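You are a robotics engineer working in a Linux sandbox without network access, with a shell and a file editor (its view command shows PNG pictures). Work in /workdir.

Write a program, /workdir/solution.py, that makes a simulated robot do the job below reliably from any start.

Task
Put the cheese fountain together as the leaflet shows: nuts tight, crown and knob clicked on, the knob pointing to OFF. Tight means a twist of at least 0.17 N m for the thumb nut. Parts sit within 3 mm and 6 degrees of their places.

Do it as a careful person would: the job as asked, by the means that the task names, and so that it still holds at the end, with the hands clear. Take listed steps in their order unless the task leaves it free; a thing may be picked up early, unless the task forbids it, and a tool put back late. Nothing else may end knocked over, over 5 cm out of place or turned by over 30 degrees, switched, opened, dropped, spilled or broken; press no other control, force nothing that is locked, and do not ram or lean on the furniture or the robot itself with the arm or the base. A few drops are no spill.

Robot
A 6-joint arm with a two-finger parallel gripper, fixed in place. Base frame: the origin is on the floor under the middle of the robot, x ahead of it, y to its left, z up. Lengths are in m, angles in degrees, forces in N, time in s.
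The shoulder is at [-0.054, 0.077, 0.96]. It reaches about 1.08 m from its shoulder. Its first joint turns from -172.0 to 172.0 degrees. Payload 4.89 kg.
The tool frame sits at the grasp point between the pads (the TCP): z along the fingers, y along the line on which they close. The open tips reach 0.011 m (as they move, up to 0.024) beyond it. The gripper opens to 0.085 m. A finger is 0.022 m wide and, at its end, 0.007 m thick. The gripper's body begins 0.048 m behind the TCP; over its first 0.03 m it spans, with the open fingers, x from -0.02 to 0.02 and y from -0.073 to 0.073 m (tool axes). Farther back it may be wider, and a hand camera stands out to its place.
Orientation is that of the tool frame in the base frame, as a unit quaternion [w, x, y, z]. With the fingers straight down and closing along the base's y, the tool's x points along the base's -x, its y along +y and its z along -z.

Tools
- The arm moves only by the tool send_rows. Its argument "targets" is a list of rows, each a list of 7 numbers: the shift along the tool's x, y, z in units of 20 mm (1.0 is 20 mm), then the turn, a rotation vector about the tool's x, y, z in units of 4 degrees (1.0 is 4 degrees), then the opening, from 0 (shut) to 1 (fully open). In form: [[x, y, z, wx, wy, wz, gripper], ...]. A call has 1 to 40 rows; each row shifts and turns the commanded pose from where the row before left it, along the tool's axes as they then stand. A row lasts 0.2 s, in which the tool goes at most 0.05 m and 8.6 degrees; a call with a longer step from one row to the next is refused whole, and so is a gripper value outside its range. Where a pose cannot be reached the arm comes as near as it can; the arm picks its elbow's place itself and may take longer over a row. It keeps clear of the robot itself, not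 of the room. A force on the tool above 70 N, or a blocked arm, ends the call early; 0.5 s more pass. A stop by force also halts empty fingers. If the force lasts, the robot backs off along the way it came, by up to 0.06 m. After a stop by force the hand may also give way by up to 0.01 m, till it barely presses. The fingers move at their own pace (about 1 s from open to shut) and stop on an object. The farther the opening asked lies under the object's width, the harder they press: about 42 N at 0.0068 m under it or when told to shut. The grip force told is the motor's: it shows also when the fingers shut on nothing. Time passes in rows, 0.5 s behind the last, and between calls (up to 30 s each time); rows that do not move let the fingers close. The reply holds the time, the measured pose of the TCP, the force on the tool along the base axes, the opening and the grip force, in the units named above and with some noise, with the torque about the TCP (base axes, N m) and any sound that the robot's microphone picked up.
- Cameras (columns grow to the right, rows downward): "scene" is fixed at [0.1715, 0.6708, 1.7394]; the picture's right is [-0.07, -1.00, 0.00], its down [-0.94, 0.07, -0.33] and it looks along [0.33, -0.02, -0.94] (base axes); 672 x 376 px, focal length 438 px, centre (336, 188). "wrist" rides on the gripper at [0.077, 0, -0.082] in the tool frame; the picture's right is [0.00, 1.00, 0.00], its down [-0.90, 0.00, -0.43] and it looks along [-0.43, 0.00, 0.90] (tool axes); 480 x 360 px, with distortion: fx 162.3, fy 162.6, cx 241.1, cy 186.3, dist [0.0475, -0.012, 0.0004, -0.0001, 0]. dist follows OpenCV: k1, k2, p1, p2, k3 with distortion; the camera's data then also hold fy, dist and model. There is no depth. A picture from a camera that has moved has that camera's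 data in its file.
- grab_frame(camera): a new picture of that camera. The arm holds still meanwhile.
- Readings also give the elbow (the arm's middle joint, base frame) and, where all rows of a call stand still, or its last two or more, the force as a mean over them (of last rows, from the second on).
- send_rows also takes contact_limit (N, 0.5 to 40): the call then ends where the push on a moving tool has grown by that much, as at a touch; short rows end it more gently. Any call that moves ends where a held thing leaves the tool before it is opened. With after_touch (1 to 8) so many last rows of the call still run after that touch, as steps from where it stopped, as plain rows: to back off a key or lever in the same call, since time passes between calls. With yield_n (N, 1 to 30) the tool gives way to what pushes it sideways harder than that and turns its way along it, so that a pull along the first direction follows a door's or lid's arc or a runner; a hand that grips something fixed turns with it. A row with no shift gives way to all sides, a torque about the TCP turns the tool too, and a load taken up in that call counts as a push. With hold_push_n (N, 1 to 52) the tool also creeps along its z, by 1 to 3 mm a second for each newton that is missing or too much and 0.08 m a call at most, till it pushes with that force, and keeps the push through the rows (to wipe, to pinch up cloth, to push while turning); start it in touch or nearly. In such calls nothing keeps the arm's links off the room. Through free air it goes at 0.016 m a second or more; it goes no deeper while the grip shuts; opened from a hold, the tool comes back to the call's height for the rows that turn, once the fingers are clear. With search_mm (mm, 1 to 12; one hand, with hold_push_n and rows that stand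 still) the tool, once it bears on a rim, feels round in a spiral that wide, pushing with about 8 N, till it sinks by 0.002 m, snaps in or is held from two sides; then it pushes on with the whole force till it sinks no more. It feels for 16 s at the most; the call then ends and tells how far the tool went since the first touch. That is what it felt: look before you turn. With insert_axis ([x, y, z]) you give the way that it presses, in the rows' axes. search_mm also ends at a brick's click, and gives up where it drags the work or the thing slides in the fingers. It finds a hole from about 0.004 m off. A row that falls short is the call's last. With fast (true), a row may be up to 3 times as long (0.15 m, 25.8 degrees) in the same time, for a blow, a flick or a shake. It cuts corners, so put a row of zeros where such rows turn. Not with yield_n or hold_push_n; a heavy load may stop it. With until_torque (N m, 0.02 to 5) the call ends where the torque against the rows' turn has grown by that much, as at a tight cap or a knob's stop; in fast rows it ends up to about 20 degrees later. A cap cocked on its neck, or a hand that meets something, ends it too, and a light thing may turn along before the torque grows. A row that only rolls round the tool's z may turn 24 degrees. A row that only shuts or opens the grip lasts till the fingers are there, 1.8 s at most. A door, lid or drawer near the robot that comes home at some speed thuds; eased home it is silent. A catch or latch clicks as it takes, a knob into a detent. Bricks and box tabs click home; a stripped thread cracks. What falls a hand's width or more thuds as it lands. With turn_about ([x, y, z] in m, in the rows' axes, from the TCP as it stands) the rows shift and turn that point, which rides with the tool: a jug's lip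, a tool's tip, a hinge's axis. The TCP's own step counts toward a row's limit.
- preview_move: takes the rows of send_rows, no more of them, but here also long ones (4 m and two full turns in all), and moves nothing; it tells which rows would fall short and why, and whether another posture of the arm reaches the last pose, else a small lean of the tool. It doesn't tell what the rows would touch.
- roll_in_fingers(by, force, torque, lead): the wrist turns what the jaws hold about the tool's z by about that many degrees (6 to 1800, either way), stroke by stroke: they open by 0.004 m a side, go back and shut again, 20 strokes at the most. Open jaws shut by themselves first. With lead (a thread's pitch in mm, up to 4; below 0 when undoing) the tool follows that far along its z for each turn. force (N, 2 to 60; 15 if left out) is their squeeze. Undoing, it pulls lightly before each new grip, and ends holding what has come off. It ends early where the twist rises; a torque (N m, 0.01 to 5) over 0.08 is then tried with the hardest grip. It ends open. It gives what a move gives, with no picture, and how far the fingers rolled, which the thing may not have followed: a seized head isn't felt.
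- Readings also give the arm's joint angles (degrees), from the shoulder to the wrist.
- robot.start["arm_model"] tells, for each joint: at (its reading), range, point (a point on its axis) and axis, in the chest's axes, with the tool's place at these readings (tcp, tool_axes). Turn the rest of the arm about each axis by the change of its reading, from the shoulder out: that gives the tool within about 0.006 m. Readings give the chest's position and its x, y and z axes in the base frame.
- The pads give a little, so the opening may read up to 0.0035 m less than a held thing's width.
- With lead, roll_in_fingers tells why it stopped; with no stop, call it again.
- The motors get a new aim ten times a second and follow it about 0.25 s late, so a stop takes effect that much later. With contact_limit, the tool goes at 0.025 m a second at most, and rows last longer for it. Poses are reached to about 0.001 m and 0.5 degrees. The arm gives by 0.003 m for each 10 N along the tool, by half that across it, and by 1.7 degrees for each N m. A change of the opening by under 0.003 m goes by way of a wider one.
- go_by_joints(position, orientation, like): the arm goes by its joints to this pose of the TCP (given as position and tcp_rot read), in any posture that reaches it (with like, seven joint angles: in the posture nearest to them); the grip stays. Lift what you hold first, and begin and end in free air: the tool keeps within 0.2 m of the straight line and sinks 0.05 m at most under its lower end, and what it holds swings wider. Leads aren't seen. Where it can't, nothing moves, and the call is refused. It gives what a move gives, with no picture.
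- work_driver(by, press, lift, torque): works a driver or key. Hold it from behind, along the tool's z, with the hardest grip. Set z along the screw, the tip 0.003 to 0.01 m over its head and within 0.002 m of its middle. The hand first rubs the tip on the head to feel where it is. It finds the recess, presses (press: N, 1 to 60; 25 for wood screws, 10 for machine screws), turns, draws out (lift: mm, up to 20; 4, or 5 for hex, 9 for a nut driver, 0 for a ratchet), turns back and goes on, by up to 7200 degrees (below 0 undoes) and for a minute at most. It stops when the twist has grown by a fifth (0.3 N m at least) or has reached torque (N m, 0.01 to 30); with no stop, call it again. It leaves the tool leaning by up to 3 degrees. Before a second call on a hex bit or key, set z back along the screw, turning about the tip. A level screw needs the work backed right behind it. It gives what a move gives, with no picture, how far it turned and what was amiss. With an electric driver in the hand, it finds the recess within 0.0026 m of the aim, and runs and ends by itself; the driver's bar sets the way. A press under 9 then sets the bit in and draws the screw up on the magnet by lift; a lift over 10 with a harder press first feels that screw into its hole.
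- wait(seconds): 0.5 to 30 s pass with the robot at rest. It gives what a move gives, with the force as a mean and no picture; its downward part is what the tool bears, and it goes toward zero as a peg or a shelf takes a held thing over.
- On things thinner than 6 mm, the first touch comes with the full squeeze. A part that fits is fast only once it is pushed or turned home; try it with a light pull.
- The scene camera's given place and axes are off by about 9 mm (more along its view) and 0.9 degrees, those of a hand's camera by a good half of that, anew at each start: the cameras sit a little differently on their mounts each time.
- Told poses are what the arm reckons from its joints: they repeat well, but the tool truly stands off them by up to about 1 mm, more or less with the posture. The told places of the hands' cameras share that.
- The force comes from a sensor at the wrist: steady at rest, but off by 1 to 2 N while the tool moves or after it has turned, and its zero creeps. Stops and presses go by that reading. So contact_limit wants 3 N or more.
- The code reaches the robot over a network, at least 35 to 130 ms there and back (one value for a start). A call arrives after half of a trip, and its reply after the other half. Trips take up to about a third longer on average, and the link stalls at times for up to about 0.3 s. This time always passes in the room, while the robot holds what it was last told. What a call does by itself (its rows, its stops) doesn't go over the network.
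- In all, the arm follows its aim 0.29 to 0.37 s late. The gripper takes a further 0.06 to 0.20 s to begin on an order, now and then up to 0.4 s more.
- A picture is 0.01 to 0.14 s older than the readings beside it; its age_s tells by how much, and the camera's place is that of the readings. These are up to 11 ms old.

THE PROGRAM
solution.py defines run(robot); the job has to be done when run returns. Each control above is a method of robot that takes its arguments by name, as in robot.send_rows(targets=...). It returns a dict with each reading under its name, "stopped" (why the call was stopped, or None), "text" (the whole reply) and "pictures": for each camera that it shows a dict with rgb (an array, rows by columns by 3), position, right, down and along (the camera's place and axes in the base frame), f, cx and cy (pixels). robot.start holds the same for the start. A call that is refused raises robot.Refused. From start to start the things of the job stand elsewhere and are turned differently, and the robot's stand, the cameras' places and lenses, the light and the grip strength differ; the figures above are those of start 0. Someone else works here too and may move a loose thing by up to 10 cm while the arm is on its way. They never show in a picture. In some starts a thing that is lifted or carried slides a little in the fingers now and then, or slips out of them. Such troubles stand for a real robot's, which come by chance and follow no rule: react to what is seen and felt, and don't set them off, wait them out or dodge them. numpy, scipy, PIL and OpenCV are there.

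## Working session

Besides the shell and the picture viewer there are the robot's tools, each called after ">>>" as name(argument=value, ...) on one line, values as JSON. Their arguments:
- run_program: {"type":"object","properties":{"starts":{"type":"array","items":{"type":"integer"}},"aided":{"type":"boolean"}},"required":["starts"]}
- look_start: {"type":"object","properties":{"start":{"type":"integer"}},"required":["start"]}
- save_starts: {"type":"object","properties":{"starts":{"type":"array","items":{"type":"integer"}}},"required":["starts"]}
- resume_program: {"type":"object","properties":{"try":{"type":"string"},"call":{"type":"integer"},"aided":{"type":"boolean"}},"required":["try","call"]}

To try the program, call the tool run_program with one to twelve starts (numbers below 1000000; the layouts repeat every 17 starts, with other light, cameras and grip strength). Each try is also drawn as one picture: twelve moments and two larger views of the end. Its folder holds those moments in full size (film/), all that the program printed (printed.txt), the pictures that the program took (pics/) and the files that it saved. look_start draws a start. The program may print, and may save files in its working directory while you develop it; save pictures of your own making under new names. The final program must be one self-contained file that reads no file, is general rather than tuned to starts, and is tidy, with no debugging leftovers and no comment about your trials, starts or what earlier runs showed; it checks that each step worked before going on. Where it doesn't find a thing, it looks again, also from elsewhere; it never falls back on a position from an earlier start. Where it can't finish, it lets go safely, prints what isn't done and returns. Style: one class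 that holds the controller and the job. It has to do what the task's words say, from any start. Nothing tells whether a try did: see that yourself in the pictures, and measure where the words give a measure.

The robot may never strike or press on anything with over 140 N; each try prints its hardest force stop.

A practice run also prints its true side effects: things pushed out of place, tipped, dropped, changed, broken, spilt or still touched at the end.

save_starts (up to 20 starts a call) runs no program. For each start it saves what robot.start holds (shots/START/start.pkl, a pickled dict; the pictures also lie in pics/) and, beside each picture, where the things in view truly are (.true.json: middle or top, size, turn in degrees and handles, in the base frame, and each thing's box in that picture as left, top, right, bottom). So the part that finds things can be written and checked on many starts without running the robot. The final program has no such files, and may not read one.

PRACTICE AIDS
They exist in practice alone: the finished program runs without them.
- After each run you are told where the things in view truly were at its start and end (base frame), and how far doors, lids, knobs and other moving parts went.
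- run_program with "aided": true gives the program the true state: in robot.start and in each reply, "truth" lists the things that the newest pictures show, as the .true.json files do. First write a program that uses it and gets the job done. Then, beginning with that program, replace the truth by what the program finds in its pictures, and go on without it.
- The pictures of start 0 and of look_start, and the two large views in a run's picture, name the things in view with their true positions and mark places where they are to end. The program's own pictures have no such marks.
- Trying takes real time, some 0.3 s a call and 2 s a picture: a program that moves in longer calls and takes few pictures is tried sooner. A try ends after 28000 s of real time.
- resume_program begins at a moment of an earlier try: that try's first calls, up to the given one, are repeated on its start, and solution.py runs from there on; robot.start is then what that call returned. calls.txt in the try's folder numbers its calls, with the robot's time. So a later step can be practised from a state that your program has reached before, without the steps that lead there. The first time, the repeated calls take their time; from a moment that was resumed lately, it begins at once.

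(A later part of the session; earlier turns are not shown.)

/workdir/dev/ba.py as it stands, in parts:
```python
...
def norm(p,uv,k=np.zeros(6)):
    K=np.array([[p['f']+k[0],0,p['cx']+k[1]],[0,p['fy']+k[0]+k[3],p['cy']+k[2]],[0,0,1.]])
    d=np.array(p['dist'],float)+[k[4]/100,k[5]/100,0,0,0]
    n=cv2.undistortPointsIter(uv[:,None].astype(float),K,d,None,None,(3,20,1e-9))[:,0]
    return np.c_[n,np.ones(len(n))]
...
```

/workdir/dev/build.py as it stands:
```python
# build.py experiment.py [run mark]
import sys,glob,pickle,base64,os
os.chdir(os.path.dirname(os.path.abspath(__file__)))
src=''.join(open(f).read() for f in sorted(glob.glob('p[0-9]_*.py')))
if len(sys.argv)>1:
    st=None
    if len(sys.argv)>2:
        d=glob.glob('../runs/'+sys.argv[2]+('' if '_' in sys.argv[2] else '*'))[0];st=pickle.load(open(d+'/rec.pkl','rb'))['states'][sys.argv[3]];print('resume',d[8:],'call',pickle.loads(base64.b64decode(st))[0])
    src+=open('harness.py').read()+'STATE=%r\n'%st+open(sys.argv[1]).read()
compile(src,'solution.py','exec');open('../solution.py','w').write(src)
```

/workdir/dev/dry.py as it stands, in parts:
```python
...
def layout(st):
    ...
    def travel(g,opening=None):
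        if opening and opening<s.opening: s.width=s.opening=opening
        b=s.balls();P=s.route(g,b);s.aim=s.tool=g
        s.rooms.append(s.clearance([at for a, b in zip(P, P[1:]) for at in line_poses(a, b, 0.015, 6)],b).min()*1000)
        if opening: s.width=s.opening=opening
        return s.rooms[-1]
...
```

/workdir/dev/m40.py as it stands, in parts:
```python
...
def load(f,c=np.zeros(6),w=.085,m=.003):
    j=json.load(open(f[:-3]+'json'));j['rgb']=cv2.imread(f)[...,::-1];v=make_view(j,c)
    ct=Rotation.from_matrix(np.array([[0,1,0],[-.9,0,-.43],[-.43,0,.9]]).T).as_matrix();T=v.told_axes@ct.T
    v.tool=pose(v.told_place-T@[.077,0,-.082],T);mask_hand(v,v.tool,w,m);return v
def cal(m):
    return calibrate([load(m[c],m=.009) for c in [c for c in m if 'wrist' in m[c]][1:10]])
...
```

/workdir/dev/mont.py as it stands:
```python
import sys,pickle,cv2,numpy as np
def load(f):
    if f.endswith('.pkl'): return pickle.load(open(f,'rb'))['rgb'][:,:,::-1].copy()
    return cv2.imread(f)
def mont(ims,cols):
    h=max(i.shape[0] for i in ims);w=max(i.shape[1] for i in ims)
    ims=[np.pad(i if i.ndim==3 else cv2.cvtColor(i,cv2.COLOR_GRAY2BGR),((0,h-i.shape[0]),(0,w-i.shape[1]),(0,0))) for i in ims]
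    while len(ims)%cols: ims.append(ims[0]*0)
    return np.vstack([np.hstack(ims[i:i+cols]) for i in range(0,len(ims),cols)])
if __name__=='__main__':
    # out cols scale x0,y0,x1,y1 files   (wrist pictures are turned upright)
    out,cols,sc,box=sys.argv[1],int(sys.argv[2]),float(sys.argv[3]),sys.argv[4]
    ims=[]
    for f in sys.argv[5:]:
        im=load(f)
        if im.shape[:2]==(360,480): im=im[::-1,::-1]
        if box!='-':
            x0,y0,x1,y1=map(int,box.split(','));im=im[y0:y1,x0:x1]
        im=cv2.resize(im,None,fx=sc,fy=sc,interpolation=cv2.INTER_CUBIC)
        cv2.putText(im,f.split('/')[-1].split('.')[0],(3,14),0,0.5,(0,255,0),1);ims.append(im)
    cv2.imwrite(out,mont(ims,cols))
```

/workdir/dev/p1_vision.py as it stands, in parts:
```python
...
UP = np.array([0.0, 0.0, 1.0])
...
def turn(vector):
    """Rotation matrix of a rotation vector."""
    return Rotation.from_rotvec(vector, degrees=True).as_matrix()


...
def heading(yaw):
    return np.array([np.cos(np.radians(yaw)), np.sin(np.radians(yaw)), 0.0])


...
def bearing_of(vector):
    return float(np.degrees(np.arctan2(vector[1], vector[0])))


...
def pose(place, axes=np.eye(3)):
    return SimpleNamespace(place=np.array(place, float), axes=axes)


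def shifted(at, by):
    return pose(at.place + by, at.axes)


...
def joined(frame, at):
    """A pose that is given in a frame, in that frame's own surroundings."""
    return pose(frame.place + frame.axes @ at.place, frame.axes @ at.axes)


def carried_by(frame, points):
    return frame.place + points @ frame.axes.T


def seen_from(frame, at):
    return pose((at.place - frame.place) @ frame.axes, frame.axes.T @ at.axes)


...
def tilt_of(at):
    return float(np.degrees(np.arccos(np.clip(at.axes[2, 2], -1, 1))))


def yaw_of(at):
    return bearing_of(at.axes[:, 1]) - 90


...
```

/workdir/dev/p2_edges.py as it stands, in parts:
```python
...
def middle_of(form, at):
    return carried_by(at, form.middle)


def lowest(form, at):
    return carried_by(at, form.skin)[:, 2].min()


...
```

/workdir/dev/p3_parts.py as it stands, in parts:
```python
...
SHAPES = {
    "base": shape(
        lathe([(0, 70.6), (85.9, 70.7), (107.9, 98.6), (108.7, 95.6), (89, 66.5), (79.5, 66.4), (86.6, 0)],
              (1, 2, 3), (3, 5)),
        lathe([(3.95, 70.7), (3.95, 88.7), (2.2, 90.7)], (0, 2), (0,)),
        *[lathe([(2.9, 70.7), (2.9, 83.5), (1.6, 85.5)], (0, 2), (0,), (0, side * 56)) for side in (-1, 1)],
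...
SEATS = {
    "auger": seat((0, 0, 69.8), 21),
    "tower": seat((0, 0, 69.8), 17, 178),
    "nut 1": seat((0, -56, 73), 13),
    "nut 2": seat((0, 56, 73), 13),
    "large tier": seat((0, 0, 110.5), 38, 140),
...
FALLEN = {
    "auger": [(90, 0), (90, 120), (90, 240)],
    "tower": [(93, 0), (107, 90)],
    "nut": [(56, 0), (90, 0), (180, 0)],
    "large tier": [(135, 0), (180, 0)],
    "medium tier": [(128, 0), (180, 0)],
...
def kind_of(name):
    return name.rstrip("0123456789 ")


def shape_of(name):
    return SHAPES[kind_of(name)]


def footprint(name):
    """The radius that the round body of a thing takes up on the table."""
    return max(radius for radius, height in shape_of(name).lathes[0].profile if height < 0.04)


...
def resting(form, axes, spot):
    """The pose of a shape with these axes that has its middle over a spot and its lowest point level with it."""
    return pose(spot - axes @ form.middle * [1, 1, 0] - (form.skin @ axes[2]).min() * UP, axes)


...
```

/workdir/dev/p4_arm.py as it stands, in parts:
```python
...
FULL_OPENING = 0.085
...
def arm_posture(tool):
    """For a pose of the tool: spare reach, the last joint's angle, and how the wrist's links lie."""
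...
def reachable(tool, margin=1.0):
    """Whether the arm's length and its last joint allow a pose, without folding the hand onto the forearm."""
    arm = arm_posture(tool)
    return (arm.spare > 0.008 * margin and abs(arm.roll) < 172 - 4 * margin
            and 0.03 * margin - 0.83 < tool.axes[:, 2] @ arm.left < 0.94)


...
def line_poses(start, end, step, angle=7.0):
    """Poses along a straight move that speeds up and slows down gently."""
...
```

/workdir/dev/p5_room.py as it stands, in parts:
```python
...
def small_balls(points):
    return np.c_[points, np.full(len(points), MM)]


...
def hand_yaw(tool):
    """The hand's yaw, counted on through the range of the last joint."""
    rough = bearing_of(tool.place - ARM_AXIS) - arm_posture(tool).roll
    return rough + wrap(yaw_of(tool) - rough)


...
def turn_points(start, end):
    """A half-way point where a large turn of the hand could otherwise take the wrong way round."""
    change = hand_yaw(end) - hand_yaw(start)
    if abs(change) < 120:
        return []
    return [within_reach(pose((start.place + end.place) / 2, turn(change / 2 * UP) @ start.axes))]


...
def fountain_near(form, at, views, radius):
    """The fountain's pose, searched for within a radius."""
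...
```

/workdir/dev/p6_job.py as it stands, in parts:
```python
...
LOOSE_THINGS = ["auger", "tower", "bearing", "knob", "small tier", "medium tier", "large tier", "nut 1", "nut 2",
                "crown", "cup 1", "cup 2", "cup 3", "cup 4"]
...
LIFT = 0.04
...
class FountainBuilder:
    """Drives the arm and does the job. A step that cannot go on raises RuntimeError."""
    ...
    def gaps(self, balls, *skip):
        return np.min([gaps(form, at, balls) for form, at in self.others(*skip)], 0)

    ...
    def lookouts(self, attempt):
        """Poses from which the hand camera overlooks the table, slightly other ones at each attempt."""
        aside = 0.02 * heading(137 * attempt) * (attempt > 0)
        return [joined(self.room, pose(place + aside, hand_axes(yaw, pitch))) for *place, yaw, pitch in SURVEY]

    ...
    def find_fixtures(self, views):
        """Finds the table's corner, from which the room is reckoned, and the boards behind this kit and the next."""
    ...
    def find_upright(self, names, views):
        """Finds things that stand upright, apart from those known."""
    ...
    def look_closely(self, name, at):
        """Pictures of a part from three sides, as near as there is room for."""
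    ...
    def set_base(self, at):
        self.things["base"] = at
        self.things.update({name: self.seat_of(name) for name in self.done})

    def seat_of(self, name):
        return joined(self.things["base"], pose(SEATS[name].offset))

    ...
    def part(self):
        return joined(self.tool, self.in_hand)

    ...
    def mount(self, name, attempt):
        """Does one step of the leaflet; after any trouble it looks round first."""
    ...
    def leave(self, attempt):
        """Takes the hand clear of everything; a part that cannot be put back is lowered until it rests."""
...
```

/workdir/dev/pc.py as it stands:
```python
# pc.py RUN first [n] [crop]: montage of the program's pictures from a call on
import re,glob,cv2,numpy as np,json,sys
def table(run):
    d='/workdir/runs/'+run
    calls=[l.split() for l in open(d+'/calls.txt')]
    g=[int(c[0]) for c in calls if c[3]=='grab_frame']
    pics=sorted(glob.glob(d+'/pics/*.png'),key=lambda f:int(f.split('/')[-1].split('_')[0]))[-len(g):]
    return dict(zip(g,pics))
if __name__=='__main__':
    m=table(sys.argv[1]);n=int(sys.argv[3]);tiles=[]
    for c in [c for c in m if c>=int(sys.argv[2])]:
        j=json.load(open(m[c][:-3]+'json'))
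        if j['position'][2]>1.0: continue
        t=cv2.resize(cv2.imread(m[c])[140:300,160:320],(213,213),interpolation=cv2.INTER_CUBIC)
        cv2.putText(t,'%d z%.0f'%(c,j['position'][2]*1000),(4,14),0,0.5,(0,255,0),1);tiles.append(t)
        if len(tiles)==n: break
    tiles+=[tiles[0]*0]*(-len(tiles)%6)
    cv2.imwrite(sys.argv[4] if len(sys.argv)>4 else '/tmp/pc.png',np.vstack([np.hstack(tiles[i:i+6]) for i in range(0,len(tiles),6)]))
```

```bash
cd /workdir/dev; cat m44.py; echo ----; cat m42.py; echo ----; cat m43.py; echo ---; cat dry.py; echo ---; cat lib.py | head -60; nproc
```

```text
from m40 import *
import pickle,base64
out={}
for run in ('035_start44010','035_start55028'):
    m=table(run);s=FountainBuilder.__new__(FountainBuilder);s.correction=cal(m);s.things={};s.done=[]
    views=[load(m[c],s.correction) for c in [c for c in m if 'wrist' in m[c]][1:10]]
    t=views[0].tool;g=pose([*(t.place+0.12*heading(yaw_of(t)))[:2],.74],turn(yaw_of(t)*UP))
    s.room=s.things['base']=fountain_near(SHAPES['base'],g,views,0.05);s.find_fixtures(views[:7]);s.find_upright(LOOSE_THINGS,views[:7])
    s.done=list(SEATS)[:-1];s.set_base(s.things['base']);del s.things['knob'];s.opening=0
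    print(run,s.things['base'].place,list(s.things));out[run]=base64.b64encode(pickle.dumps(vars(s))).decode()
    open('x17_%s.py'%run[9:],'w').write('def experiment(s):\n    s.__dict__.update(pickle.loads(base64.b64decode(%r)))\n    print(s.persist("knob",lambda a:s.mount("knob",a+1)));s.persist("hand",s.leave)\n'%out[run])
----
import sys,glob,pickle,base64,time
exec(''.join(open(f).read() for f in sorted(glob.glob('p[0-9]_*.py'))))
np.set_printoptions(precision=3,suppress=True,linewidth=200)
st=pickle.load(open('../runs/038_start320/rec.pkl','rb'))['states']
k=[k for k in st if k.startswith('error')][0];print(k)
s=FountainBuilder.__new__(FountainBuilder);s.__dict__.update(pickle.loads(base64.b64decode(st[k]))[1]);s.tool=s.aim;s.width=.002
one = moved_hold(s.hold, seen_from(s.part(), s.tool));at=s.plan_setting_down(s.held, one, least_tilt(s.held, one))
g=s.tool_at(shifted(at,LIFT*UP))
for t in (s.aim,g): a=arm_posture(t);print(seen_from(s.room,t).place,tilt_of(t),yaw_of(t),hand_yaw(t),a.roll,a.spare,t.axes[:,2]@a.left,s.clearance([t],s.balls()))
print([(round(arm_posture(p).roll),reachable(p,.25)*1) for p in line_poses(s.aim,g,.05,20)])
try: print('route',[(round(hand_yaw(p)),round(p.place[2],2)) for p in s.route(g,s.balls())])
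except RuntimeError as e: print(e)
----
import glob,pickle,re
exec(''.join(open(f).read() for f in sorted(glob.glob('p[0-9]_*.py'))))
np.set_printoptions(precision=3,suppress=True,linewidth=200)
def selfgap(t):
    h=placed(hand_balls(.085),t);h=h[hand_balls(.085)[:,2]>-0.14];a=arm_balls(t)[6:]
    d=line_gaps(h[:,:3],a[:1,:3],a[-1:,:3])-h[:,3];return d.min(),hand_balls(.085)[d.argmin()]
rows=[]
for f in sorted(glob.glob('../runs/0[123]*/rec.pkl')):
    try: r=pickle.load(open(f,'rb')).get('text',{})
    except Exception: continue
    for c,x in r.items():
        g=lambda k:eval(re.search(k+r': (\[.*?\])',x)[1])
        w,*q=g('tcp_rot');t=pose(g('position'),Rotation.from_quat([*q,w]).as_matrix())
        if tilt_of(t)<140 or "robot's body" in x: rows.append((*selfgap(t),"robot's body" in x,f[8:-8],c,g('joint angles')[3:],round(float(t.axes[:,2]@arm_posture(t).left),2),round(180-tilt_of(t))))
rows.sort(key=lambda r:r[0]);seen=set()
for r in rows:
    if (r[3],r[2]) not in seen and (len(seen)<10 or r[2]): seen.add((r[3],r[2]));print(round(r[0],3),*r[1:])
---
from lib import *
LEAF={1:(275,86,0),2:(253,53,0),3:(231,53,0),4:(282,77,0),5:(232,71,0),6:(289,80,0),7:(246,38,0),8:(293,54,0),10:(240,107,6),12:(258,70,0),13:(294,83,0),14:(268,-16,-8),15:(297,75,0),16:(258,76,0)}
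def layout(st):
    T=json.load(open(f'../shots/{st}/pics/000_scene.true.json'))['things']
    s=FountainBuilder.__new__(FountainBuilder);s.things={};s.held=None;s.done=[];s.failed=[];s.width=s.opening=.085;n=0
    for t in T:
        k=NAMES.get(t['name'])
        if not k or k=='cup': continue
        at=pose([*t['centre'][:2],.74],turn((t['yaw']+90)*UP))
        if k=='base': at=s.room=shifted(at,0.0245*at.axes[:,0])
        if k=='nut': n+=1;k='nut %d'%n
        s.things[k]=at
        if k=='rest': s.things['auger']=shifted(at,REST_HEIGHT*UP)
    b=s.room;u,v,y={5:(-5.4,-6,-1),12:(-8.6,-24.4,3.8),2:(-17,-9,-2.3),10:(-21.6,11,3.2),6:(-12,-5,0)}.get(st,(-1.5,-2,0));s.room=joined(b,pose([u*MM,v*MM,0],turn(y*UP)))
    for i,(u,v) in enumerate([(-183,-350),(-97,-355),(-6,-347),(83,-352)]): s.things['cup %d'%i]=joined(s.room,pose([u*MM,v*MM,0]))
    u,v,y=LEAF.get(st,(240,60,0))
    s.things['leaflet 1']=joined(b,pose([(u-96.5)*MM,v*MM,0],turn(y*UP)));s.things['leaflet 2']=joined(s.room,pose([.14,-.53,0]))
    s.aim=s.tool=joined(s.room,pose([-.16,0,.25],hand_axes(150,0)))
    s.rooms=[]
    def travel(g,opening=None):
        if opening and opening<s.opening: s.width=s.opening=opening
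        b=s.balls();P=s.route(g,b);s.aim=s.tool=g
        s.rooms.append(s.clearance([at for a, b in zip(P, P[1:]) for at in line_poses(a, b, 0.015, 6)],b).min()*1000)
        if opening: s.width=s.opening=opening
        return s.rooms[-1]
    s.travel=travel
    return s
if __name__=='__main__':
  for st in map(int,sys.argv[1:]):
    s=layout(st);out=[];t0=time.time();go=s.travel
    P=s.lookouts(0);out.append('survey %.0f'%(s.clearance([at for a, b in zip(P, P[1:]) for at in line_poses(a, b, 0.015, 6)],s.balls()).min()*1000))
    for name in SEATS:
        try:
          while 1:
            stage='grasp'
            h,spin=s.plan_grasp(name)
            if not h: raise RuntimeError
            stood=s.things[name];g=joined(stood,h);yaw=yaw_of(g);pitch=round(180-tilt_of(g))
            c0=s.clearance([g],hand_balls(h.opening),name).min()*1000;stage='way'
            c1=go(joined(g,pose(h.back)),h.opening)
            s.held,s.hold,s.in_hand,s.width=name,h,seen_from(g,stood),h.width;l=s.things.pop(name)
            s.aim=s.tool=shifted(g,LIFT*UP)
            if not spin: break
            stage='spin';at=spun(stood,spin);c2=go(s.tool_at(shifted(at,LIFT*UP)));s.aim=s.tool=joined(s.tool_at(at),pose(h.back));s.held=None;s.things[name]=at;out.append('SPIN%d(%d,%d|%.0f,%.0f)'%(spin,wrap(yaw-yaw_of(s.room)),pitch,c0,c2))
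          stage='mount';sp=max(range(0, 360, PERIODS.get(name, 6)), key=lambda spin: s.seat_merit(name, spin))
          if s.seat_merit(name,sp)==-np.inf: raise RuntimeError
          at=s.seat_of(name);g=s.tool_at(spun(at,sp));stage='carry';s.rooms=[]
          s.carry(shifted(g,(SEATS[name].entry+APPROACH)*UP));c2=min(s.rooms);c3=s.clearance([g],hand_balls(h.opening)).min()*1000
          s.aim=s.tool=shifted(g,GRIPS[kind_of(name)].rise*UP);s.width=s.opening=h.opening;s.held=None
          s.things[name]=at;x='' if 'nut' not in name else ' R%d'%-np.diff(s.stroke_range(name))[0]
          if min(c0,c1,c2,c3)<7.5 or x or name in PERIODS: out.append('%s(%d>%d,%d|%.0f,%.0f,%.0f,%.0f%s)'%(name[:2],wrap(yaw-yaw_of(s.room)),wrap(yaw_of(g)-yaw_of(s.room)),pitch,c0,c1,c2,c3,x))
        except RuntimeError as e: out.append('%s FAIL %s'%(name,stage))
        s.held=None;s.things[name]=s.seat_of(name);s.done.append(name)
    try:
        s.rooms=[];s.aim=s.tool=shifted(s.aim,.05*UP)
        for k in (1,2,3):
            for at in s.lookouts(k)[:7]: go(at,.085)
        out.append('round %.0f'%min(s.rooms))
    except RuntimeError: out.append('ROUND FAIL %d'%len(s.rooms))
    print(st,*out,'%.0fs'%(time.time()-t0))
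---
import glob,os,pickle,sys,time,json
_d=os.path.dirname(os.path.abspath(__file__))
for _f in sorted(glob.glob(_d+'/p[0-9]_*.py')): exec(compile(open(_f).read(),_f,'exec'))
from mont import mont
np.set_printoptions(precision=2,suppress=True,linewidth=200)
COR=np.array([-4.95,2.05,-3.5,-0.03,0.30,-0.60])
def V(n):
    p=pickle.load(open(f'{_d}/../runs/003_start0/{n}.pkl','rb'));v=make_view(p,COR); v.name=n
    m=np.max([pickle.load(open(f'{_d}/../runs/003_start0/{k}.pkl','rb'))['rgb'].mean(2) for k in('auger4','auger5','bowl1','auger1','small0','knob0')],0)
    v.clear=cv2.erode((m>85).astype(np.uint8)|(np.arange(360)<205)[:,None],np.ones((7,7))).astype(np.float32); return v
def draw(v,items,size=300,others=(),pad=8):
    px=np.vstack([edges_in_view(f,a,v,others)[1] for f,a in items])
    if not len(px): return np.zeros((size,size,3),np.uint8)
    c=(px.max(0)+px.min(0))/2; h=(px.max(0)-px.min(0)).max()/2+pad; s=size/2/h
    if v.rgb.shape[0]==360: s=-s
    A=np.array([[s,0,size/2-s*c[0]],[0,s,size/2-s*c[1]]])
    im=cv2.warpAffine((255*(v.rgb[:,:,::-1]/255)**0.7).astype(np.uint8),A,(size,size),flags=cv2.INTER_CUBIC)
    for q in px@A[:,:2].T+A[:,2]: cv2.circle(im,tuple(int(x*16) for x in q),12,(0,255,0),-1,cv2.LINE_AA,4)
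    cv2.putText(im,getattr(v,'name',''),(2,12),0,0.4,(0,255,255),1)
    return im
def fitshape(make,x0,at,views,slack,sd=2.0,its=6):
    "fit shape parameters together with the pose"
    x=np.array(x0,float); offsets=np.arange(-6,6.01,0.25); n=len(x)
    from scipy.spatial import cKDTree
    at=fit(make(x),at,views,slack)
    for width in [1.5,1.0]+[0.7]*its:
        S,L=[],[]
        for v in views:
            pts,px,al=edges_in_view(make(x),at,v,getattr(v,'others',()))
            if len(pts)<4: continue
            s,ac=edge_profiles(v,px,al,offsets); cols=[]
            for i in range(n):
                xx=x.copy();xx[i]+=0.2
                _,p2,a2=edges_in_view(make(xx),at,v,spacing=0.2); d,j=cKDTree(np.c_[p2,a2*5]).query(np.c_[px,al*5])
                cols.append(np.where(d<1,((p2[j]-px)*ac).sum(1)/0.2,0))
            for m in [a*MM for a in np.eye(3)]+[np.cross(np.radians(a),pts-at.place) for a in np.eye(3)]:
                cols.append(((project(v,pts+0.1*m)-px)*ac).sum(1)*10)
            S.append(s);L.append(np.stack(cols,1))
        S=np.vstack(S);L=np.vstack(L);ch=np.zeros(n+6);st=np.r_[np.full(n,1/sd**2),1/np.maximum(slack,1e-3)**2]
        for _ in range(15):
            pull=S*np.exp(-0.5*((offsets-(L@ch)[:,None])/width)**2);m=pull.sum(1)+1e-9;W=L.T*m/(m+8*width)
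            ch=np.linalg.solve(W@L+np.diag(st),W@(pull@offsets/m)-st*np.r_[x-x0,np.zeros(6)])
        x+=ch[:n];at=pose(at.place+ch[n:n+3]*MM,turn(ch[n+3:])@at.axes)
    at.score=match(make(x),at,views)
    return x,at
NAMES={'fountain base':'base','auger':'rest','fountain tower':'tower','large fountain tier':'large tier','medium fountain tier':'medium tier','small fountain tier':'small tier','auger bearing':'bearing','thumb nut':'nut','fountain crown':'crown','heat knob':'knob','hot dip cup':'cup','mild dip cup':'cup'}
def survey(s):
    D=pickle.load(open(f'{_d}/../runs/005_start{s}/survey.pkl','rb'));vs=[];T={}
    for p,pl,ax,tr in D:
        v=make_view(p);v.tool=pose(pl,ax);mask_hand(v,v.tool,0.085,0.009);vs.append(v)
        for t in tr:
            if t['name'] in NAMES and t['centre'] not in [x['centre'] for x in T.setdefault(NAMES[t['name']],[])]: T[NAMES[t['name']]].append(t)
    c=calibrate(vs)
    for v in vs: correct_view(v,c);mask_hand(v,v.tool,0.085,0.003)
    return vs,T,c
def rec(run):
    d=glob.glob(f'{_d}/../runs/'+run+('' if '_' in run else '*'))[0];R=pickle.load(open(d+'/rec.pkl','rb'))
    class Lazy(dict):
      def __getitem__(D,c):
        x=dict.__getitem__(D,c)
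2
```

```bash
cd /workdir/dev; cat m40.py | head -30; cat > m45.py <<'E'
from m40 import *
import pickle,base64
run='042_start170000'
m=table(run);s=FountainBuilder.__new__(FountainBuilder);s.correction=cal(m);s.things={};s.done=[]
W=[c for c in m if 'wrist' in m[c]];print(W)
views=[load(m[c],s.correction) for c in W[1:10]]
t=views[0].tool;g=pose([*(t.place+0.12*heading(yaw_of(t)))[:2],.74],turn(yaw_of(t)*UP))
s.room=s.things['base']=fountain_near(SHAPES['base'],g,views,0.05);s.find_fixtures(views[:7]);s.find_upright(LOOSE_THINGS,views[:7])
s.done=['auger'];s.set_base(s.things['base']);s.opening=0.0;s.failed=[];s.held=None
last=load(m[W[-1]],s.correction);prev=load(m[W[-3]],s.correction)
pickle.dump((vars(s),last.tool,prev.tool),open('s170000.pkl','wb'))
for n,a in s.things.items(): print(n,seen_from(s.room,a).place*1000,round(yaw_of(seen_from(s.room,a))))
for t in (prev.tool,last.tool):
    a=arm_posture(t);print(seen_from(s.room,t).place,tilt_of(t),yaw_of(t),hand_yaw(t),a.roll,a.spare,t.axes[:,2]@a.left);print(t.axes)
E
python3 m45.py
```

```text
import sys,json,cv2,numpy as np,glob
exec(''.join(open(f).read() for f in sorted(glob.glob('p[0-9]_*.py'))))
from pc import table
def load(f,c=np.zeros(6),w=.085,m=.003):
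    j=json.load(open(f[:-3]+'json'));j['rgb']=cv2.imread(f)[...,::-1];v=make_view(j,c)
    ct=Rotation.from_matrix(np.array([[0,1,0],[-.9,0,-.43],[-.43,0,.9]]).T).as_matrix();T=v.told_axes@ct.T
    v.tool=pose(v.told_place-T@[.077,0,-.082],T);mask_hand(v,v.tool,w,m);return v
def cal(m):
    return calibrate([load(m[c],m=.009) for c in [c for c in m if 'wrist' in m[c]][1:10]])
if __name__=='__main__':
  for run,near in(('035_start55028',(374,376,378)),('035_start44010',(379,381,383)),('034_start70012',(498,500,502))):
    m=table(run);c=cal(m);ks=list(m);i=ks.index(near[0])
    vs=[load(m[k],c) for k in near];far=[load(m[k],c) for k in ks[i-7:i]]
    spot=np.mean([v.tool.place for v in vs],0);spot[2]=.74
    at=lying_near('knob',spot,vs,[]);print(run,at.place.round(4),round(tilt_of(at)),round(at.score,2))
    if tilt_of(at)>90: at=swung(at,180*at.axes[:,0],middle_of(SHAPES['knob'],at))
    for n,g in(('near',vs),('far',far)): print(n,round(with_pointer(at,g).score,2),[round(float(with_pointer(at,[v]).score),2) for v in g])
[4, 6, 8, 10, 12, 14, 16, 18, 20, 22, 25, 27, 30, 33, 35, 40, 42, 44, 47, 52, 54, 56, 58, 60, 62, 64, 66, 68, 70, 73, 75, 79, 81]
base [ 1.53190487e+00  1.74008042e+00 -4.07186291e-07] 0
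leaflet 1 [1.59794088e+02 4.41460581e+01 3.13520164e-05] -3
leaflet 2 [ 1.41964697e+02 -5.28087228e+02  3.11859593e-05] 0
auger [ 1.53190487  1.74009116 69.79999959] 0
rest [ 3.00830491e+00 -2.57733406e+02  8.48487251e-05] -35
tower [ 8.27329029e+01 -2.21533454e+02 -1.64260732e-06] 3
bearing [-1.24977089e+02 -2.68832385e+02  2.00156134e-04] -45
knob [-1.97848230e+02 -5.71085305e+01  1.51596699e-04] -58
small tier [-1.77496815e+02  1.09599495e+02  4.71318748e-05] -45
medium tier [-7.59577408e+01  2.31840259e+02 -1.07838644e-04] -45
large tier [ 6.21571401e+01  1.97757940e+02 -2.12102003e-04] -45
nut 1 [-1.27970046e+02 -1.44050209e+02  1.36857845e-04] -45
nut 2 [-1.74560452e+02 -1.90735388e+02  2.01627232e-04] -45
crown [-1.94015899e+01 -1.61782816e+02  4.86501760e-05] -45
cup 1 [-6.23064959e+00 -3.44868782e+02  1.38972141e-04] -45
cup 2 [-1.82167058e+02 -3.46318895e+02  2.90064662e-04] -45
cup 3 [-9.55080514e+01 -3.52826014e+02  2.21305268e-04] -45
[ 0.20364452 -0.22474516  0.03927272] 138.4630098689336 -146.20655152536213 213.7934484746379 -165.80533525595357 0.018988219476132273 0.3338437173503652
[[ 0.8102641   0.50828417  0.29175212]
 [ 0.2619986  -0.75945366  0.59547197]
 [ 0.52424119 -0.40605091 -0.74852778]]
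[-0.18680366  0.20105364  0.14062406] 108.88399729471875 -136.19884634846943 223.80115365153057 -167.00744492714864 0.25513338114299 -0.5431716411600586
[[ 0.23584368  0.69215363  0.68212983]
 [ 0.22167747 -0.72174204  0.65570384]
 [ 0.94616957 -0.00343079 -0.32365316]]
```

```bash
cd /workdir/dev; cat dry2.py; cat ed.py; cat > m46.py <<'E'
from lib import *
d,t,p=pickle.load(open('s170000.pkl','rb'))
s=FountainBuilder.__new__(FountainBuilder);s.__dict__.update(d);s.width=.06;del s.things['tower']
s.aim=s.tool=shifted(joined(shifted(t,-LIFT*UP),pose(-.045*UP)),.05*UP)
g=s.lookouts(0)[0]
P=[s.aim,shifted(s.aim,.2*UP)];P+=turn_points(P[-1],g)+[g]
print([(round(arm_posture(p).roll),round(float(p.axes[:,2]@arm_posture(p).left),2),int(reachable(p,.25))) for a,b in zip(P,P[1:]) for p in line_poses(a,b,.1,15)])
E
python3 m46.py
```

```text
from dry import *
rng=np.random.default_rng(int(sys.argv[1]));t0=time.time();n=bad=0
while time.time()-t0<float(sys.argv[2]):
    st=int(rng.integers(17));s=layout(st);name=list(SEATS)[rng.integers(1,10)]
    for k in SEATS:
        if k==name: break
        s.things[k]=s.seat_of(k);s.done.append(k)
    at=shifted(s.things[name],rng.uniform(.04,.1)*heading(rng.uniform(0,360)));loc=seen_from(s.room,at).place
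    sk=small_balls(carried_by(at,shape_of(name).skin));L=(sk[:,:3]-s.room.place)@s.room.axes
    del s.things[name]
    if s.gaps(sk).min()<0.004 or L[:,0].min()<-0.26 or L[:,1].max()>0.315 or L[:,1].min()<-0.4 or np.linalg.norm(seen_from(s.things['base'],at).place)<0.09 or (loc[0]>seen_from(s.room,s.things['leaflet 1']).place[0] and loc[1]>-.2): continue
    if any(np.linalg.norm((at.place-o.place)[:2])<footprint(k) for k,o in s.things.items() if shape_of(k).lathes): continue
    s.things[name]=at;s.aim=s.tool=s.lookouts(1)[0];n+=1;go=s.travel;note=''
    try:
        stage='grasp';h,spin=s.plan_grasp(name)
        if not h: stage='right';h=s.plan_righting(name);note='hemmed'
        g=joined(at,h);stage='way';c1=go(joined(g,pose(h.back)),h.opening)
        s.held,s.hold,s.in_hand,s.width=name,h,seen_from(g,at),h.width;s.things.pop(name)
        lift=min(s.gaps(small_balls(sk[:,:3]+u*UP)).min() for u in np.arange(0,LIFT+.001,.004))
        if lift<0.001: note+=' lift hits %.0f'%(lift*1000)
        s.aim=s.tool=shifted(g,LIFT*UP)
        if 'hemmed' in note: stage='aside';go(s.tool_at(shifted(s.plan_setting_down(name,h,0),LIFT*UP)))
        elif spin: stage='spin';go(s.tool_at(shifted(spun(at,spin),LIFT*UP)))
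        else:
            stage='mount';sp=max(range(0, 360, PERIODS.get(name, 6)), key=lambda spin: s.seat_merit(name, spin))
            if s.seat_merit(name,sp)==-np.inf: raise RuntimeError
            stage='carry';s.carry(shifted(s.tool_at(spun(s.seat_of(name),sp)),(SEATS[name].entry+APPROACH)*UP))
    except RuntimeError as e: note+=' FAIL '+stage;bad+=1
    if note: print(st,name,np.round(loc[:2]*1000),'r%.0f'%(np.linalg.norm(seen_from(s.things['base'],at).place)*1000),note,flush=True)
print('n',n,'bad',bad)
def sub(f,*pairs):
    s=open(f).read()
    for a,b in pairs:
        if isinstance(a,tuple):
            i=s.index(a[0]);j=s.index(a[1],i) if a[1] else len(s);s=s[:i]+b+s[j:]
        else:
            assert s.count(a)==1,(f,a,s.count(a));s=s.replace(a,b)
    open(f,'w').write(s)
[(-166, -0.58, 1), (-166, -0.58, 1), (-166, -0.58, 1), (-166, -0.58, 1), (-166, -0.58, 1), (-163, -0.65, 1), (-155, -0.77, 1), (-137, -0.89, 0), (-104, -0.94, 0), (-65, -0.94, 0), (-40, -0.88, 0), (-30, -0.83, 0), (-27, -0.8, 1), (-26, -0.77, 1), (-24, -0.72, 1), (-21, -0.63, 0), (-17, -0.54, 0), (-13, -0.44, 1), (-9, -0.33, 1), (-4, -0.22, 1), (2, -0.11, 1), (6, -0.05, 1), (8, -0.01, 1)]
```

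```bash
cd /workdir/dev; cat > dry3.py <<'E'
import lib
from dry import *
lib.edges_in_view=lambda *a,**k:([],[],[])
COM={'tower':.05,'auger':.07}
def topple(name,at,floor):
    form=shape_of(name);com=np.array([0,0,COM.get(name,form.skin[:,2].mean())]);rng=np.random.default_rng(1)
    h=lambda ax:-((form.skin-com)@ax[2]).min()
    for _ in range(400):
        opts=[turn(2*heading(a))@at.axes for a in np.arange(0,360,15)+rng.uniform(0,15)];ax=min(opts,key=h)
        if h(ax)>h(at.axes)-1e-6: break
        low=form.skin[(form.skin@at.axes[2]).argmin()];at=pose(carried_by(at,low)-ax@low,ax)
    if tilt_of(at)<6: at=pose(at.place,turn(yaw_of(at)*UP))
    return shifted(at,(floor-lowest(form,at))*UP)
class Dry(FountainBuilder):
    def send(s,poses,openings=None,**o):
        for p in poses:
            if not reachable(p,0): s.notes.append('UNREACH:'+sys._getframe(2).f_code.co_name);break
        s.top=max(s.top,poses[-1].place[2])
        s.aim=s.tool=poses[-1];s.stopped=''
        if openings:
            s.opening=openings[-1]
            if s.opening: s.width=s.opening
            elif not s.held: s.width=openings[0]-.004
        return True
    def look(s,*a): return None
    def see_held(s,v): pass
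    def see_work(s,*a): return True
    def sink(s,d,limit=4): s.send([shifted(s.aim,(s.room.place[2]-lowest(shape_of(s.held),s.part()))*UP)])
    def insert(s,name): s.send([shifted(s.aim,s.seat_of(name).place-s.part().place)]);s.fitted=True
    def see_seated(s,name): pass
    def screw_down(s,name): pass
    def let_go(s):
        n=s.held;super().let_go()
        if not s.fitted:
            a=s.things[n];s.things[n]=b=topple(n,a,s.room.place[2]);sk=carried_by(b,shape_of(n).skin);L=(middle_of(shape_of(n),b)-s.room.place)@s.room.axes
            s.notes.append('%.0f>%.0f>%.0f'%(tilt_of(s.stood),tilt_of(a),tilt_of(b))+('HIT' if s.gaps(small_balls(sk),n).min()<0 else '')+('OFF' if L[0]<-.255 or L[1]>.31 else ''))
    def look_round(s,attempt,doubtful=None):
        for at in s.lookouts(attempt)[:7:3]: s.travel(at,FULL_OPENING)
        if doubtful: at=s.things[doubtful];s.look_closely(doubtful,at);s.things[doubtful]=at
def case(seed,names=None):
  rng=np.random.default_rng(seed);names=names or list(SEATS);name=names[rng.integers(len(names))]
  while 1:
    st=int(rng.integers(17));s=layout(st);del s.travel;s.__class__=Dry;s.notes=[];s.fitted=False;s.top=0
    for k in SEATS:
        if k==name: break
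        s.things[k]=s.seat_of(k);s.done.append(k)
    form=shape_of(name);p=s.things.pop(name).place;b=s.things['base'].place
    spot=p+rng.uniform(0,1)**2*(b-p)+rng.uniform(0,.05+form.size)*heading(rng.uniform(0,360));spot[2]=.74
    F=FALLEN[kind_of(name)]+[(0,0)];tilt,spin=F[rng.integers(len(F))]
    at=resting(form,turn(rng.uniform(0,360)*UP)@turn([0,tilt,0])@turn(spin*UP),spot)
    sk=small_balls(carried_by(at,form.skin));L=(sk[:,:3]-s.room.place)@s.room.axes;loc=(spot-s.room.place)@s.room.axes
    if s.gaps(sk).min()<0.001 or loc[0]<-0.25 or loc[1]>0.3 or L[:,1].min()<-0.4 or L[:,0].max()>.38: continue
    lf=seen_from(s.things['leaflet 1'],pose(spot)).place
    if lf[0]>0 and abs(lf[1])<.21: continue
    if any(np.linalg.norm((spot-o.place)[:2])<footprint(k) for k,o in s.things.items() if shape_of(k).lathes): continue
    s.things[name]=at;s.aim=s.tool=s.lookouts(1)[0]
    return s,name,'%d L%d %s %s t%d y%d'%(seed,st,name,np.round(loc[:2]*1000),tilt,bearing_of(seen_from(s.room,at).axes[:,2]))
def trial(seed,names=None):
    s,name,text=case(seed,names);ok=False;t=time.time()
    for a in range(1,4):
        try: s.mount(name,a);ok=True;break
        except RuntimeError as e:
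            import traceback;s.notes.append('[%s@%s]'%(str(e)[-22:],'/'.join(f.name for f in traceback.extract_tb(e.__traceback__)[2:5])))
            if 'no room to take' in str(e): break
    try: s.leave(0)
    except RuntimeError: s.notes.append('NOLEAVE')
    print('ok  ' if ok else 'FAIL',text,*s.notes,'%.0fs'%(time.time()-t),flush=True)
if __name__=='__main__':
    t0=time.time();names=sys.argv[3].split(',') if len(sys.argv)>3 and sys.argv[3]!='all' else None
    for seed in (range(int(sys.argv[1]),10**6) if ',' not in sys.argv[1] else map(int,sys.argv[1].strip(',').split(','))):
        if time.time()-t0>float(sys.argv[2]): break
        trial(seed,names)
E
export OMP_NUM_THREADS=1 OPENBLAS_NUM_THREADS=1; (timeout 400 python3 dry3.py 0 300 > /tmp/a.txt 2>&1 & timeout 400 python3 dry3.py 1000 300 tower,auger > /tmp/b.txt 2>&1; wait); cat /tmp/a.txt /tmp/b.txt | cut -c1-230
```

```text
ok   0 L10 bearing [-187.  -15.] t58 y-76 58>0>0 7s
FAIL 1 L4 large tier [ 94. 141.] t0 y0 [has no room to take it@fetch] 3s
ok   2 L4 bearing [-121.  -64.] t113 y-142 113>0>0 4s
ok   3 L1 bearing [-139. -235.] t58 y110 58>0>0 5s
ok   4 L9 crown [ -34. -150.] t0 y0 1s
ok   5 L0 small tier [-144.   90.] t118 y-170 118>5>0 6s
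ok   6 L9 large tier [ 61. 236.] t180 y-177 180>50>0HIT 8s
ok   7 L7 knob [-196.  -41.] t180 y154 180>70>89 89>35>0 10s
ok   8 L14 crown [-165.  -90.] t180 y41 180>70>77 77>20>0 14s
ok   9 L14 large tier [-12. 161.] t180 y-75 180>45>0HIT 13s
ok   10 L16 crown [ -78. -199.] t0 y0 1s
ok   11 L2 tower [ 153. -254.] t0 y0 1s
ok   12 L14 small tier [-133.   85.] t180 y118 180>60>0 16s
ok   13 L1 bearing [ -55. -165.] t58 y58 58>0>0 6s
ok   14 L14 tower [  29. -242.] t107 y152 107>0>0 9s
ok   15 L16 knob [ -25. -103.] t0 y0 0>0>0 11s
ok   16 L9 medium tier [-105.  203.] t128 y-37 128>35>0 6s
ok   17 L14 crown [-233.  -59.] t77 y93 77>0>0 4s
ok   18 L2 bearing [ -30. -155.] t180 y-35 180>65>57 57>0>0 14s
ok   19 L5 medium tier [-53. 150.] t180 y-70 180>50>0 12s
ok   20 L6 bearing [-207. -185.] t0 y0 1s
ok   21 L13 nut 2 [ -44. -125.] t90 y-51 90>0>0 3s
ok   22 L6 crown [ -75. -146.] t77 y-49 77>0>0 4s
ok   23 L8 auger [ -94. -280.] t0 y0 1s
ok   24 L5 nut 2 [  27. -112.] t90 y160 90>65>58 58>0>0 15s
ok   25 L2 medium tier [-149.  257.] t128 y24 128>45>0 6s
ok   26 L8 bearing [-196. -131.] t0 y0 1s
ok   27 L5 auger [  -9. -140.] t0 y0 1s
ok   28 L16 small tier [-241.   24.] t0 y0 1s
ok   29 L2 knob [-157. -148.] t90 y-120 90>0>0 3s
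ok   30 L4 tower [  88. -181.] t93 y-92 93>0>0 4s
ok   31 L11 medium tier [-192.  225.] t180 y167 180>55>0 9s
ok   32 L2 bearing [ -52. -113.] t180 y-54 180>65>59 59>0>0 14s
ok   33 L7 bearing [-91. -56.] t180 y84 180>65>57 57>0>0 13s
ok   34 L16 auger [  71. -111.] t0 y0 1s
ok   35 L5 tower [ 100. -273.] t93 y-161 93>5>0 6s
ok   36 L3 nut 2 [-202.   43.] t0 y0 1s
FAIL 37 L11 tower [  65. -128.] t93 y117 93>15>0 [ free way for the hand@fetch/look_round/travel] [ free way for the hand@look_round/travel/route] [ free way for the hand@look_round/travel/route] NOLEAVE 9s
ok   38 L8 nut 1 [-233.   21.] t56 y-30 56>0>0 3s
ok   39 L8 knob [-113. -127.] t0 y0 0>0>0 2s
ok   40 L12 medium tier [-65. 224.] t180 y70 180>50>0 10s
ok   41 L14 small tier [-133.  137.] t180 y-141 180>60>0 13s
ok   42 L1 auger [ 120. -104.] t0 y0 1s
ok   43 L11 medium tier [-204.  238.] t180 y35 180>55>0 9s
ok   44 L2 small tier [-201.   97.] t0 y0 1s
ok   45 L9 knob [ -93. -174.] t180 y-124 180>70>89 89>0>0 9s
ok   46 L15 medium tier [-173.  246.] t128 y-14 128>30>0 6s
ok   47 L10 auger [  48. -311.] t90 y174 90>0>0 3s
ok   48 L11 tower [  35. -210.] t0 y0 1s
ok   49 L4 auger [ -87. -163.] t0 y0 1s
ok   50 L4 crown [  14. -151.] t180 y-49 180>65>76 76>20>0 12s
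ok   1000 L14 tower [  62. -164.] t93 y55 93>5>0 6s
FAIL 1001 L3 auger [117. -25.] t90 y91 [has no room to take it@fetch] 2s
ok   1002 L6 auger [ -10. -125.] t0 y0 1s
ok   1003 L6 tower [  60. -231.] t107 y-55 107>15>0 5s
ok   1004 L13 auger [  25. -211.] t0 y0 1s
ok   1005 L14 tower [ -22. -189.] t107 y-64 107>0>0 10s
ok   1006 L13 auger [ -81. -237.] t0 y0 1s
ok   1007 L1 tower [149. -23.] t107 y-82 107>5>0 7s
ok   1008 L16 tower [ 100. -211.] t107 y24 107>10>0 10s
ok   1009 L7 auger [ -57. -194.] t0 y0 1s
ok   1010 L1 auger [  94. -283.] t0 y0 1s
ok   1011 L4 tower [ 119. -163.] t93 y98 93>5>0 12s
ok   1012 L5 auger [   7. -130.] t0 y0 1s
ok   1013 L13 tower [  90. -120.] t107 y41 107>40>0HIT 5s
ok   1014 L10 auger [-78. -90.] t0 y0 1s
ok   1015 L0 auger [  41. -135.] t0 y0 1s
ok   1016 L9 auger [  43. -160.] t0 y0 1s
ok   1017 L14 auger [-148. -168.] t0 y0 1s
ok   1018 L10 auger [ -16. -302.] t0 y0 1s
ok   1019 L3 tower [ 158. -250.] t107 y-151 107>10>0 24s
ok   1020 L1 auger [ -54. -230.] t0 y0 1s
FAIL 1021 L6 tower [ 270. -222.] t0 y0 [has no room to take it@fetch] 2s
ok   1022 L2 auger [  11. -115.] t0 y0 1s
ok   1023 L13 tower [ 111. -166.] t0 y0 1s
ok   1024 L7 auger [  55. -261.] t0 y0 1s
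ok   1025 L4 auger [ -82. -141.] t0 y0 1s
ok   1026 L9 auger [ -33. -230.] t0 y0 1s
ok   1027 L14 auger [ -42. -192.] t90 y150 90>0>0 5s
ok   1028 L13 auger [  56. -193.] t90 y125 90>5>0 4s
ok   1029 L6 auger [  -9. -219.] t0 y0 1s
FAIL 1030 L16 tower [ 112. -237.] t107 y148 107>5>0 [ free way for the hand@fetch/look_round/travel] [ free way for the hand@look_round/travel/route] [ free way for the hand@look_round/travel/route] NOLEAVE 8s
ok   1031 L7 auger [ -31. -227.] t0 y0 1s
ok   1032 L16 tower [ 211. -234.] t107 y-13 107>35>0 5s
ok   1033 L5 auger [  66. -257.] t0 y0 1s
ok   1034 L12 auger [ -80. -176.] t90 y-106 90>0>0 7s
FAIL 1035 L11 tower [ 271. -211.] t107 y15 [has no room to take it@fetch] 2s
FAIL 1036 L16 tower [  31. -126.] t107 y-173 107>10>0 [ free way for the hand@fetch/look_round/travel] [ free way for the hand@look_round/travel/route] [ free way for the hand@look_round/travel/route] NOLEAVE 9s
ok   1037 L12 tower [ 132. -236.] t0 y0 1s
FAIL 1038 L9 tower [  44. -235.] t93 y167 93>10>0 [ free way for the hand@fetch/look_round/travel] [ free way for the hand@look_round/travel/route] [ free way for the hand@look_round/travel/route] NOLEAVE 5s
ok   1039 L11 auger [  63. -158.] t90 y58 90>5>0 3s
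ok   1040 L14 tower [-88. -97.] t0 y0 2s
ok   1041 L4 auger [ -55. -132.] t90 y102 90>15>90HIT 90>50>90HIT 90>5>0 15s
ok   1042 L0 auger [121. -96.] t0 y0 0s
ok   1043 L2 auger [ -23. -292.] t0 y0 1s
ok   1044 L4 tower [ 132. -207.] t107 y-154 107>0>0 7s
ok   1045 L13 auger [-127.  -73.] t0 y0 1s
ok   1046 L12 tower [ 141. -210.] t0 y0 1s
ok   1047 L6 tower [  32. -164.] t0 y0 4s
ok   1048 L5 auger [  -9. -181.] t0 y0 1s
ok   1049 L4 auger [-186. -240.] t0 y0 1s
ok   1050 L14 tower [  44. -134.] t107 y16 107>15>0 7s
ok   1051 L13 tower [ 162. -198.] t0 y0 1s
ok   1052 L16 auger [  -2. -196.] t0 y0 1s
ok   1053 L13 tower [ 122. -242.] t0 y0 1s
ok   1054 L2 tower [  88. -206.] t107 y105 107>10>0 13s
ok   1055 L13 tower [ 122. -125.] t0 y0 2s
ok   1056 L15 auger [-118. -149.] t0 y0 1s
ok   1057 L6 auger [  45. -187.] t90 y-141 90>0>0 4s
ok   1058 L6 auger [  50. -148.] t0 y0 1s
ok   1059 L7 auger [  33. -184.] t0 y0 1s
ok   1060 L9 tower [  83. -149.] t0 y0 2s
ok   1061 L5 auger [  31. -231.] t0 y0 1s
ok   1062 L8 auger [ -86. -272.] t0 y0 1s
ok   1063 L1 tower [ 164. -255.] t107 y166 107>5>0 5s
ok   1064 L1 auger [  13. -184.] t90 y-147 90>0>0 4s
ok   1065 L1 auger [  13. -157.] t0 y0 1s
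ok   1066 L13 auger [ -83. -109.] t0 y0 1s
ok   1067 L4 tower [ 193. -216.] t0 y0 1s
ok   1068 L4 tower [  59. -245.] t93 y-116 93>0>0 5s
ok   1069 L15 auger [ -33. -126.] t0 y0 1s
ok   1070 L13 tower [ 216. -180.] t107 y-10 107>40>0HIT 4s
ok   1071 L13 auger [   2. -155.] t90 y143 90>5>0 10s
ok   1072 L16 auger [-193. -246.] t0 y0 1s
ok   1073 L6 tower [ 110. -210.] t0 y0 1s
ok   1074 L4 auger [ -82. -150.] t0 y0 1s
ok   1075 L12 auger [ -66. -144.] t90 y-136 90>0>0 4s
ok   1076 L16 tower [  20. -243.] t0 y0 1s
ok   1077 L10 auger [112. -97.] t0 y0 0s
ok   1078 L7 auger [   7. -221.] t0 y0 0s
ok   1079 L9 tower [  89. -242.] t0 y0 1s
ok   1080 L14 auger [  18. -294.] t90 y-171 90>5>0 4s
FAIL 1081 L15 auger [ -19. -110.] t90 y171 [has no room to take it@fetch] 4s
FAIL 1082 L5 auger [ -32. -115.] t90 y-12 [has no room to take it@fetch] 4s
FAIL 1083 L0 auger [  -1. -122.] t90 y167 [has no room to take it@fetch] 4s
ok   1084 L11 tower [ 124. -197.] t107 y-58 107>15>0 4s
ok   1085 L7 auger [  22. -224.] t0 y0 1s
ok   1086 L14 auger [ -14. -303.] t0 y0 1s
ok   1087 L14 tower [  33. -146.] t0 y0 2s
ok   1088 L6 tower [ 168. -197.] t107 y-67 107>15>0 10s
ok   1089 L13 tower [  83. -210.] t0 y0 1s
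ok   1090 L11 tower [  78. -233.] t93 y-49 93>10>0 4s
ok   1091 L0 auger [ 133. -224.] t0 y0 1s
ok   1092 L11 auger [-126. -257.] t0 y0 1s
ok   1093 L4 auger [-107.  -79.] t0 y0 1s
ok   1094 L13 auger [  -2. -169.] t90 y-90 90>25>90 90>5>0 8s
ok   1095 L13 tower [ 137. -141.] t107 y116 107>15>0 9s
```

```bash
cd /workdir/dev; python3 build.py; cmp ../solution.py final_v3.py && echo same; ls -la dry3.py s170000.pkl; grep -n "def route\|def way_up\|def turn_points\|def stand_back\|def carry\|def plan_setting_down\|def set_aside\|def fetch\|turn_points(" p[0-9]_*.py; pgrep -af dry3
```

```text
same
-rw-r--r-- 1 agent agent 4270 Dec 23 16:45 dry3.py
-rw-r--r-- 1 agent agent 4274 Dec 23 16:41 s170000.pkl
p5_room.py:137:def way_up(tool, centre, dodge, level):
p5_room.py:148:def turn_points(start, end):
p6_job.py:112:    def route(self, goal, balls):
p6_job.py:119:            points = up + turn_points(up[-1], down[0]) + down
p6_job.py:143:    def carry(self, goal):
p6_job.py:147:        points = [start, *turn_points(start, level), level]
p6_job.py:439:    def plan_setting_down(self, name, one, least):
p6_job.py:471:    def fetch(self, name):
p6_job.py:537:    def set_aside(self):
p6_job.py:739:    def stand_back(self):
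```

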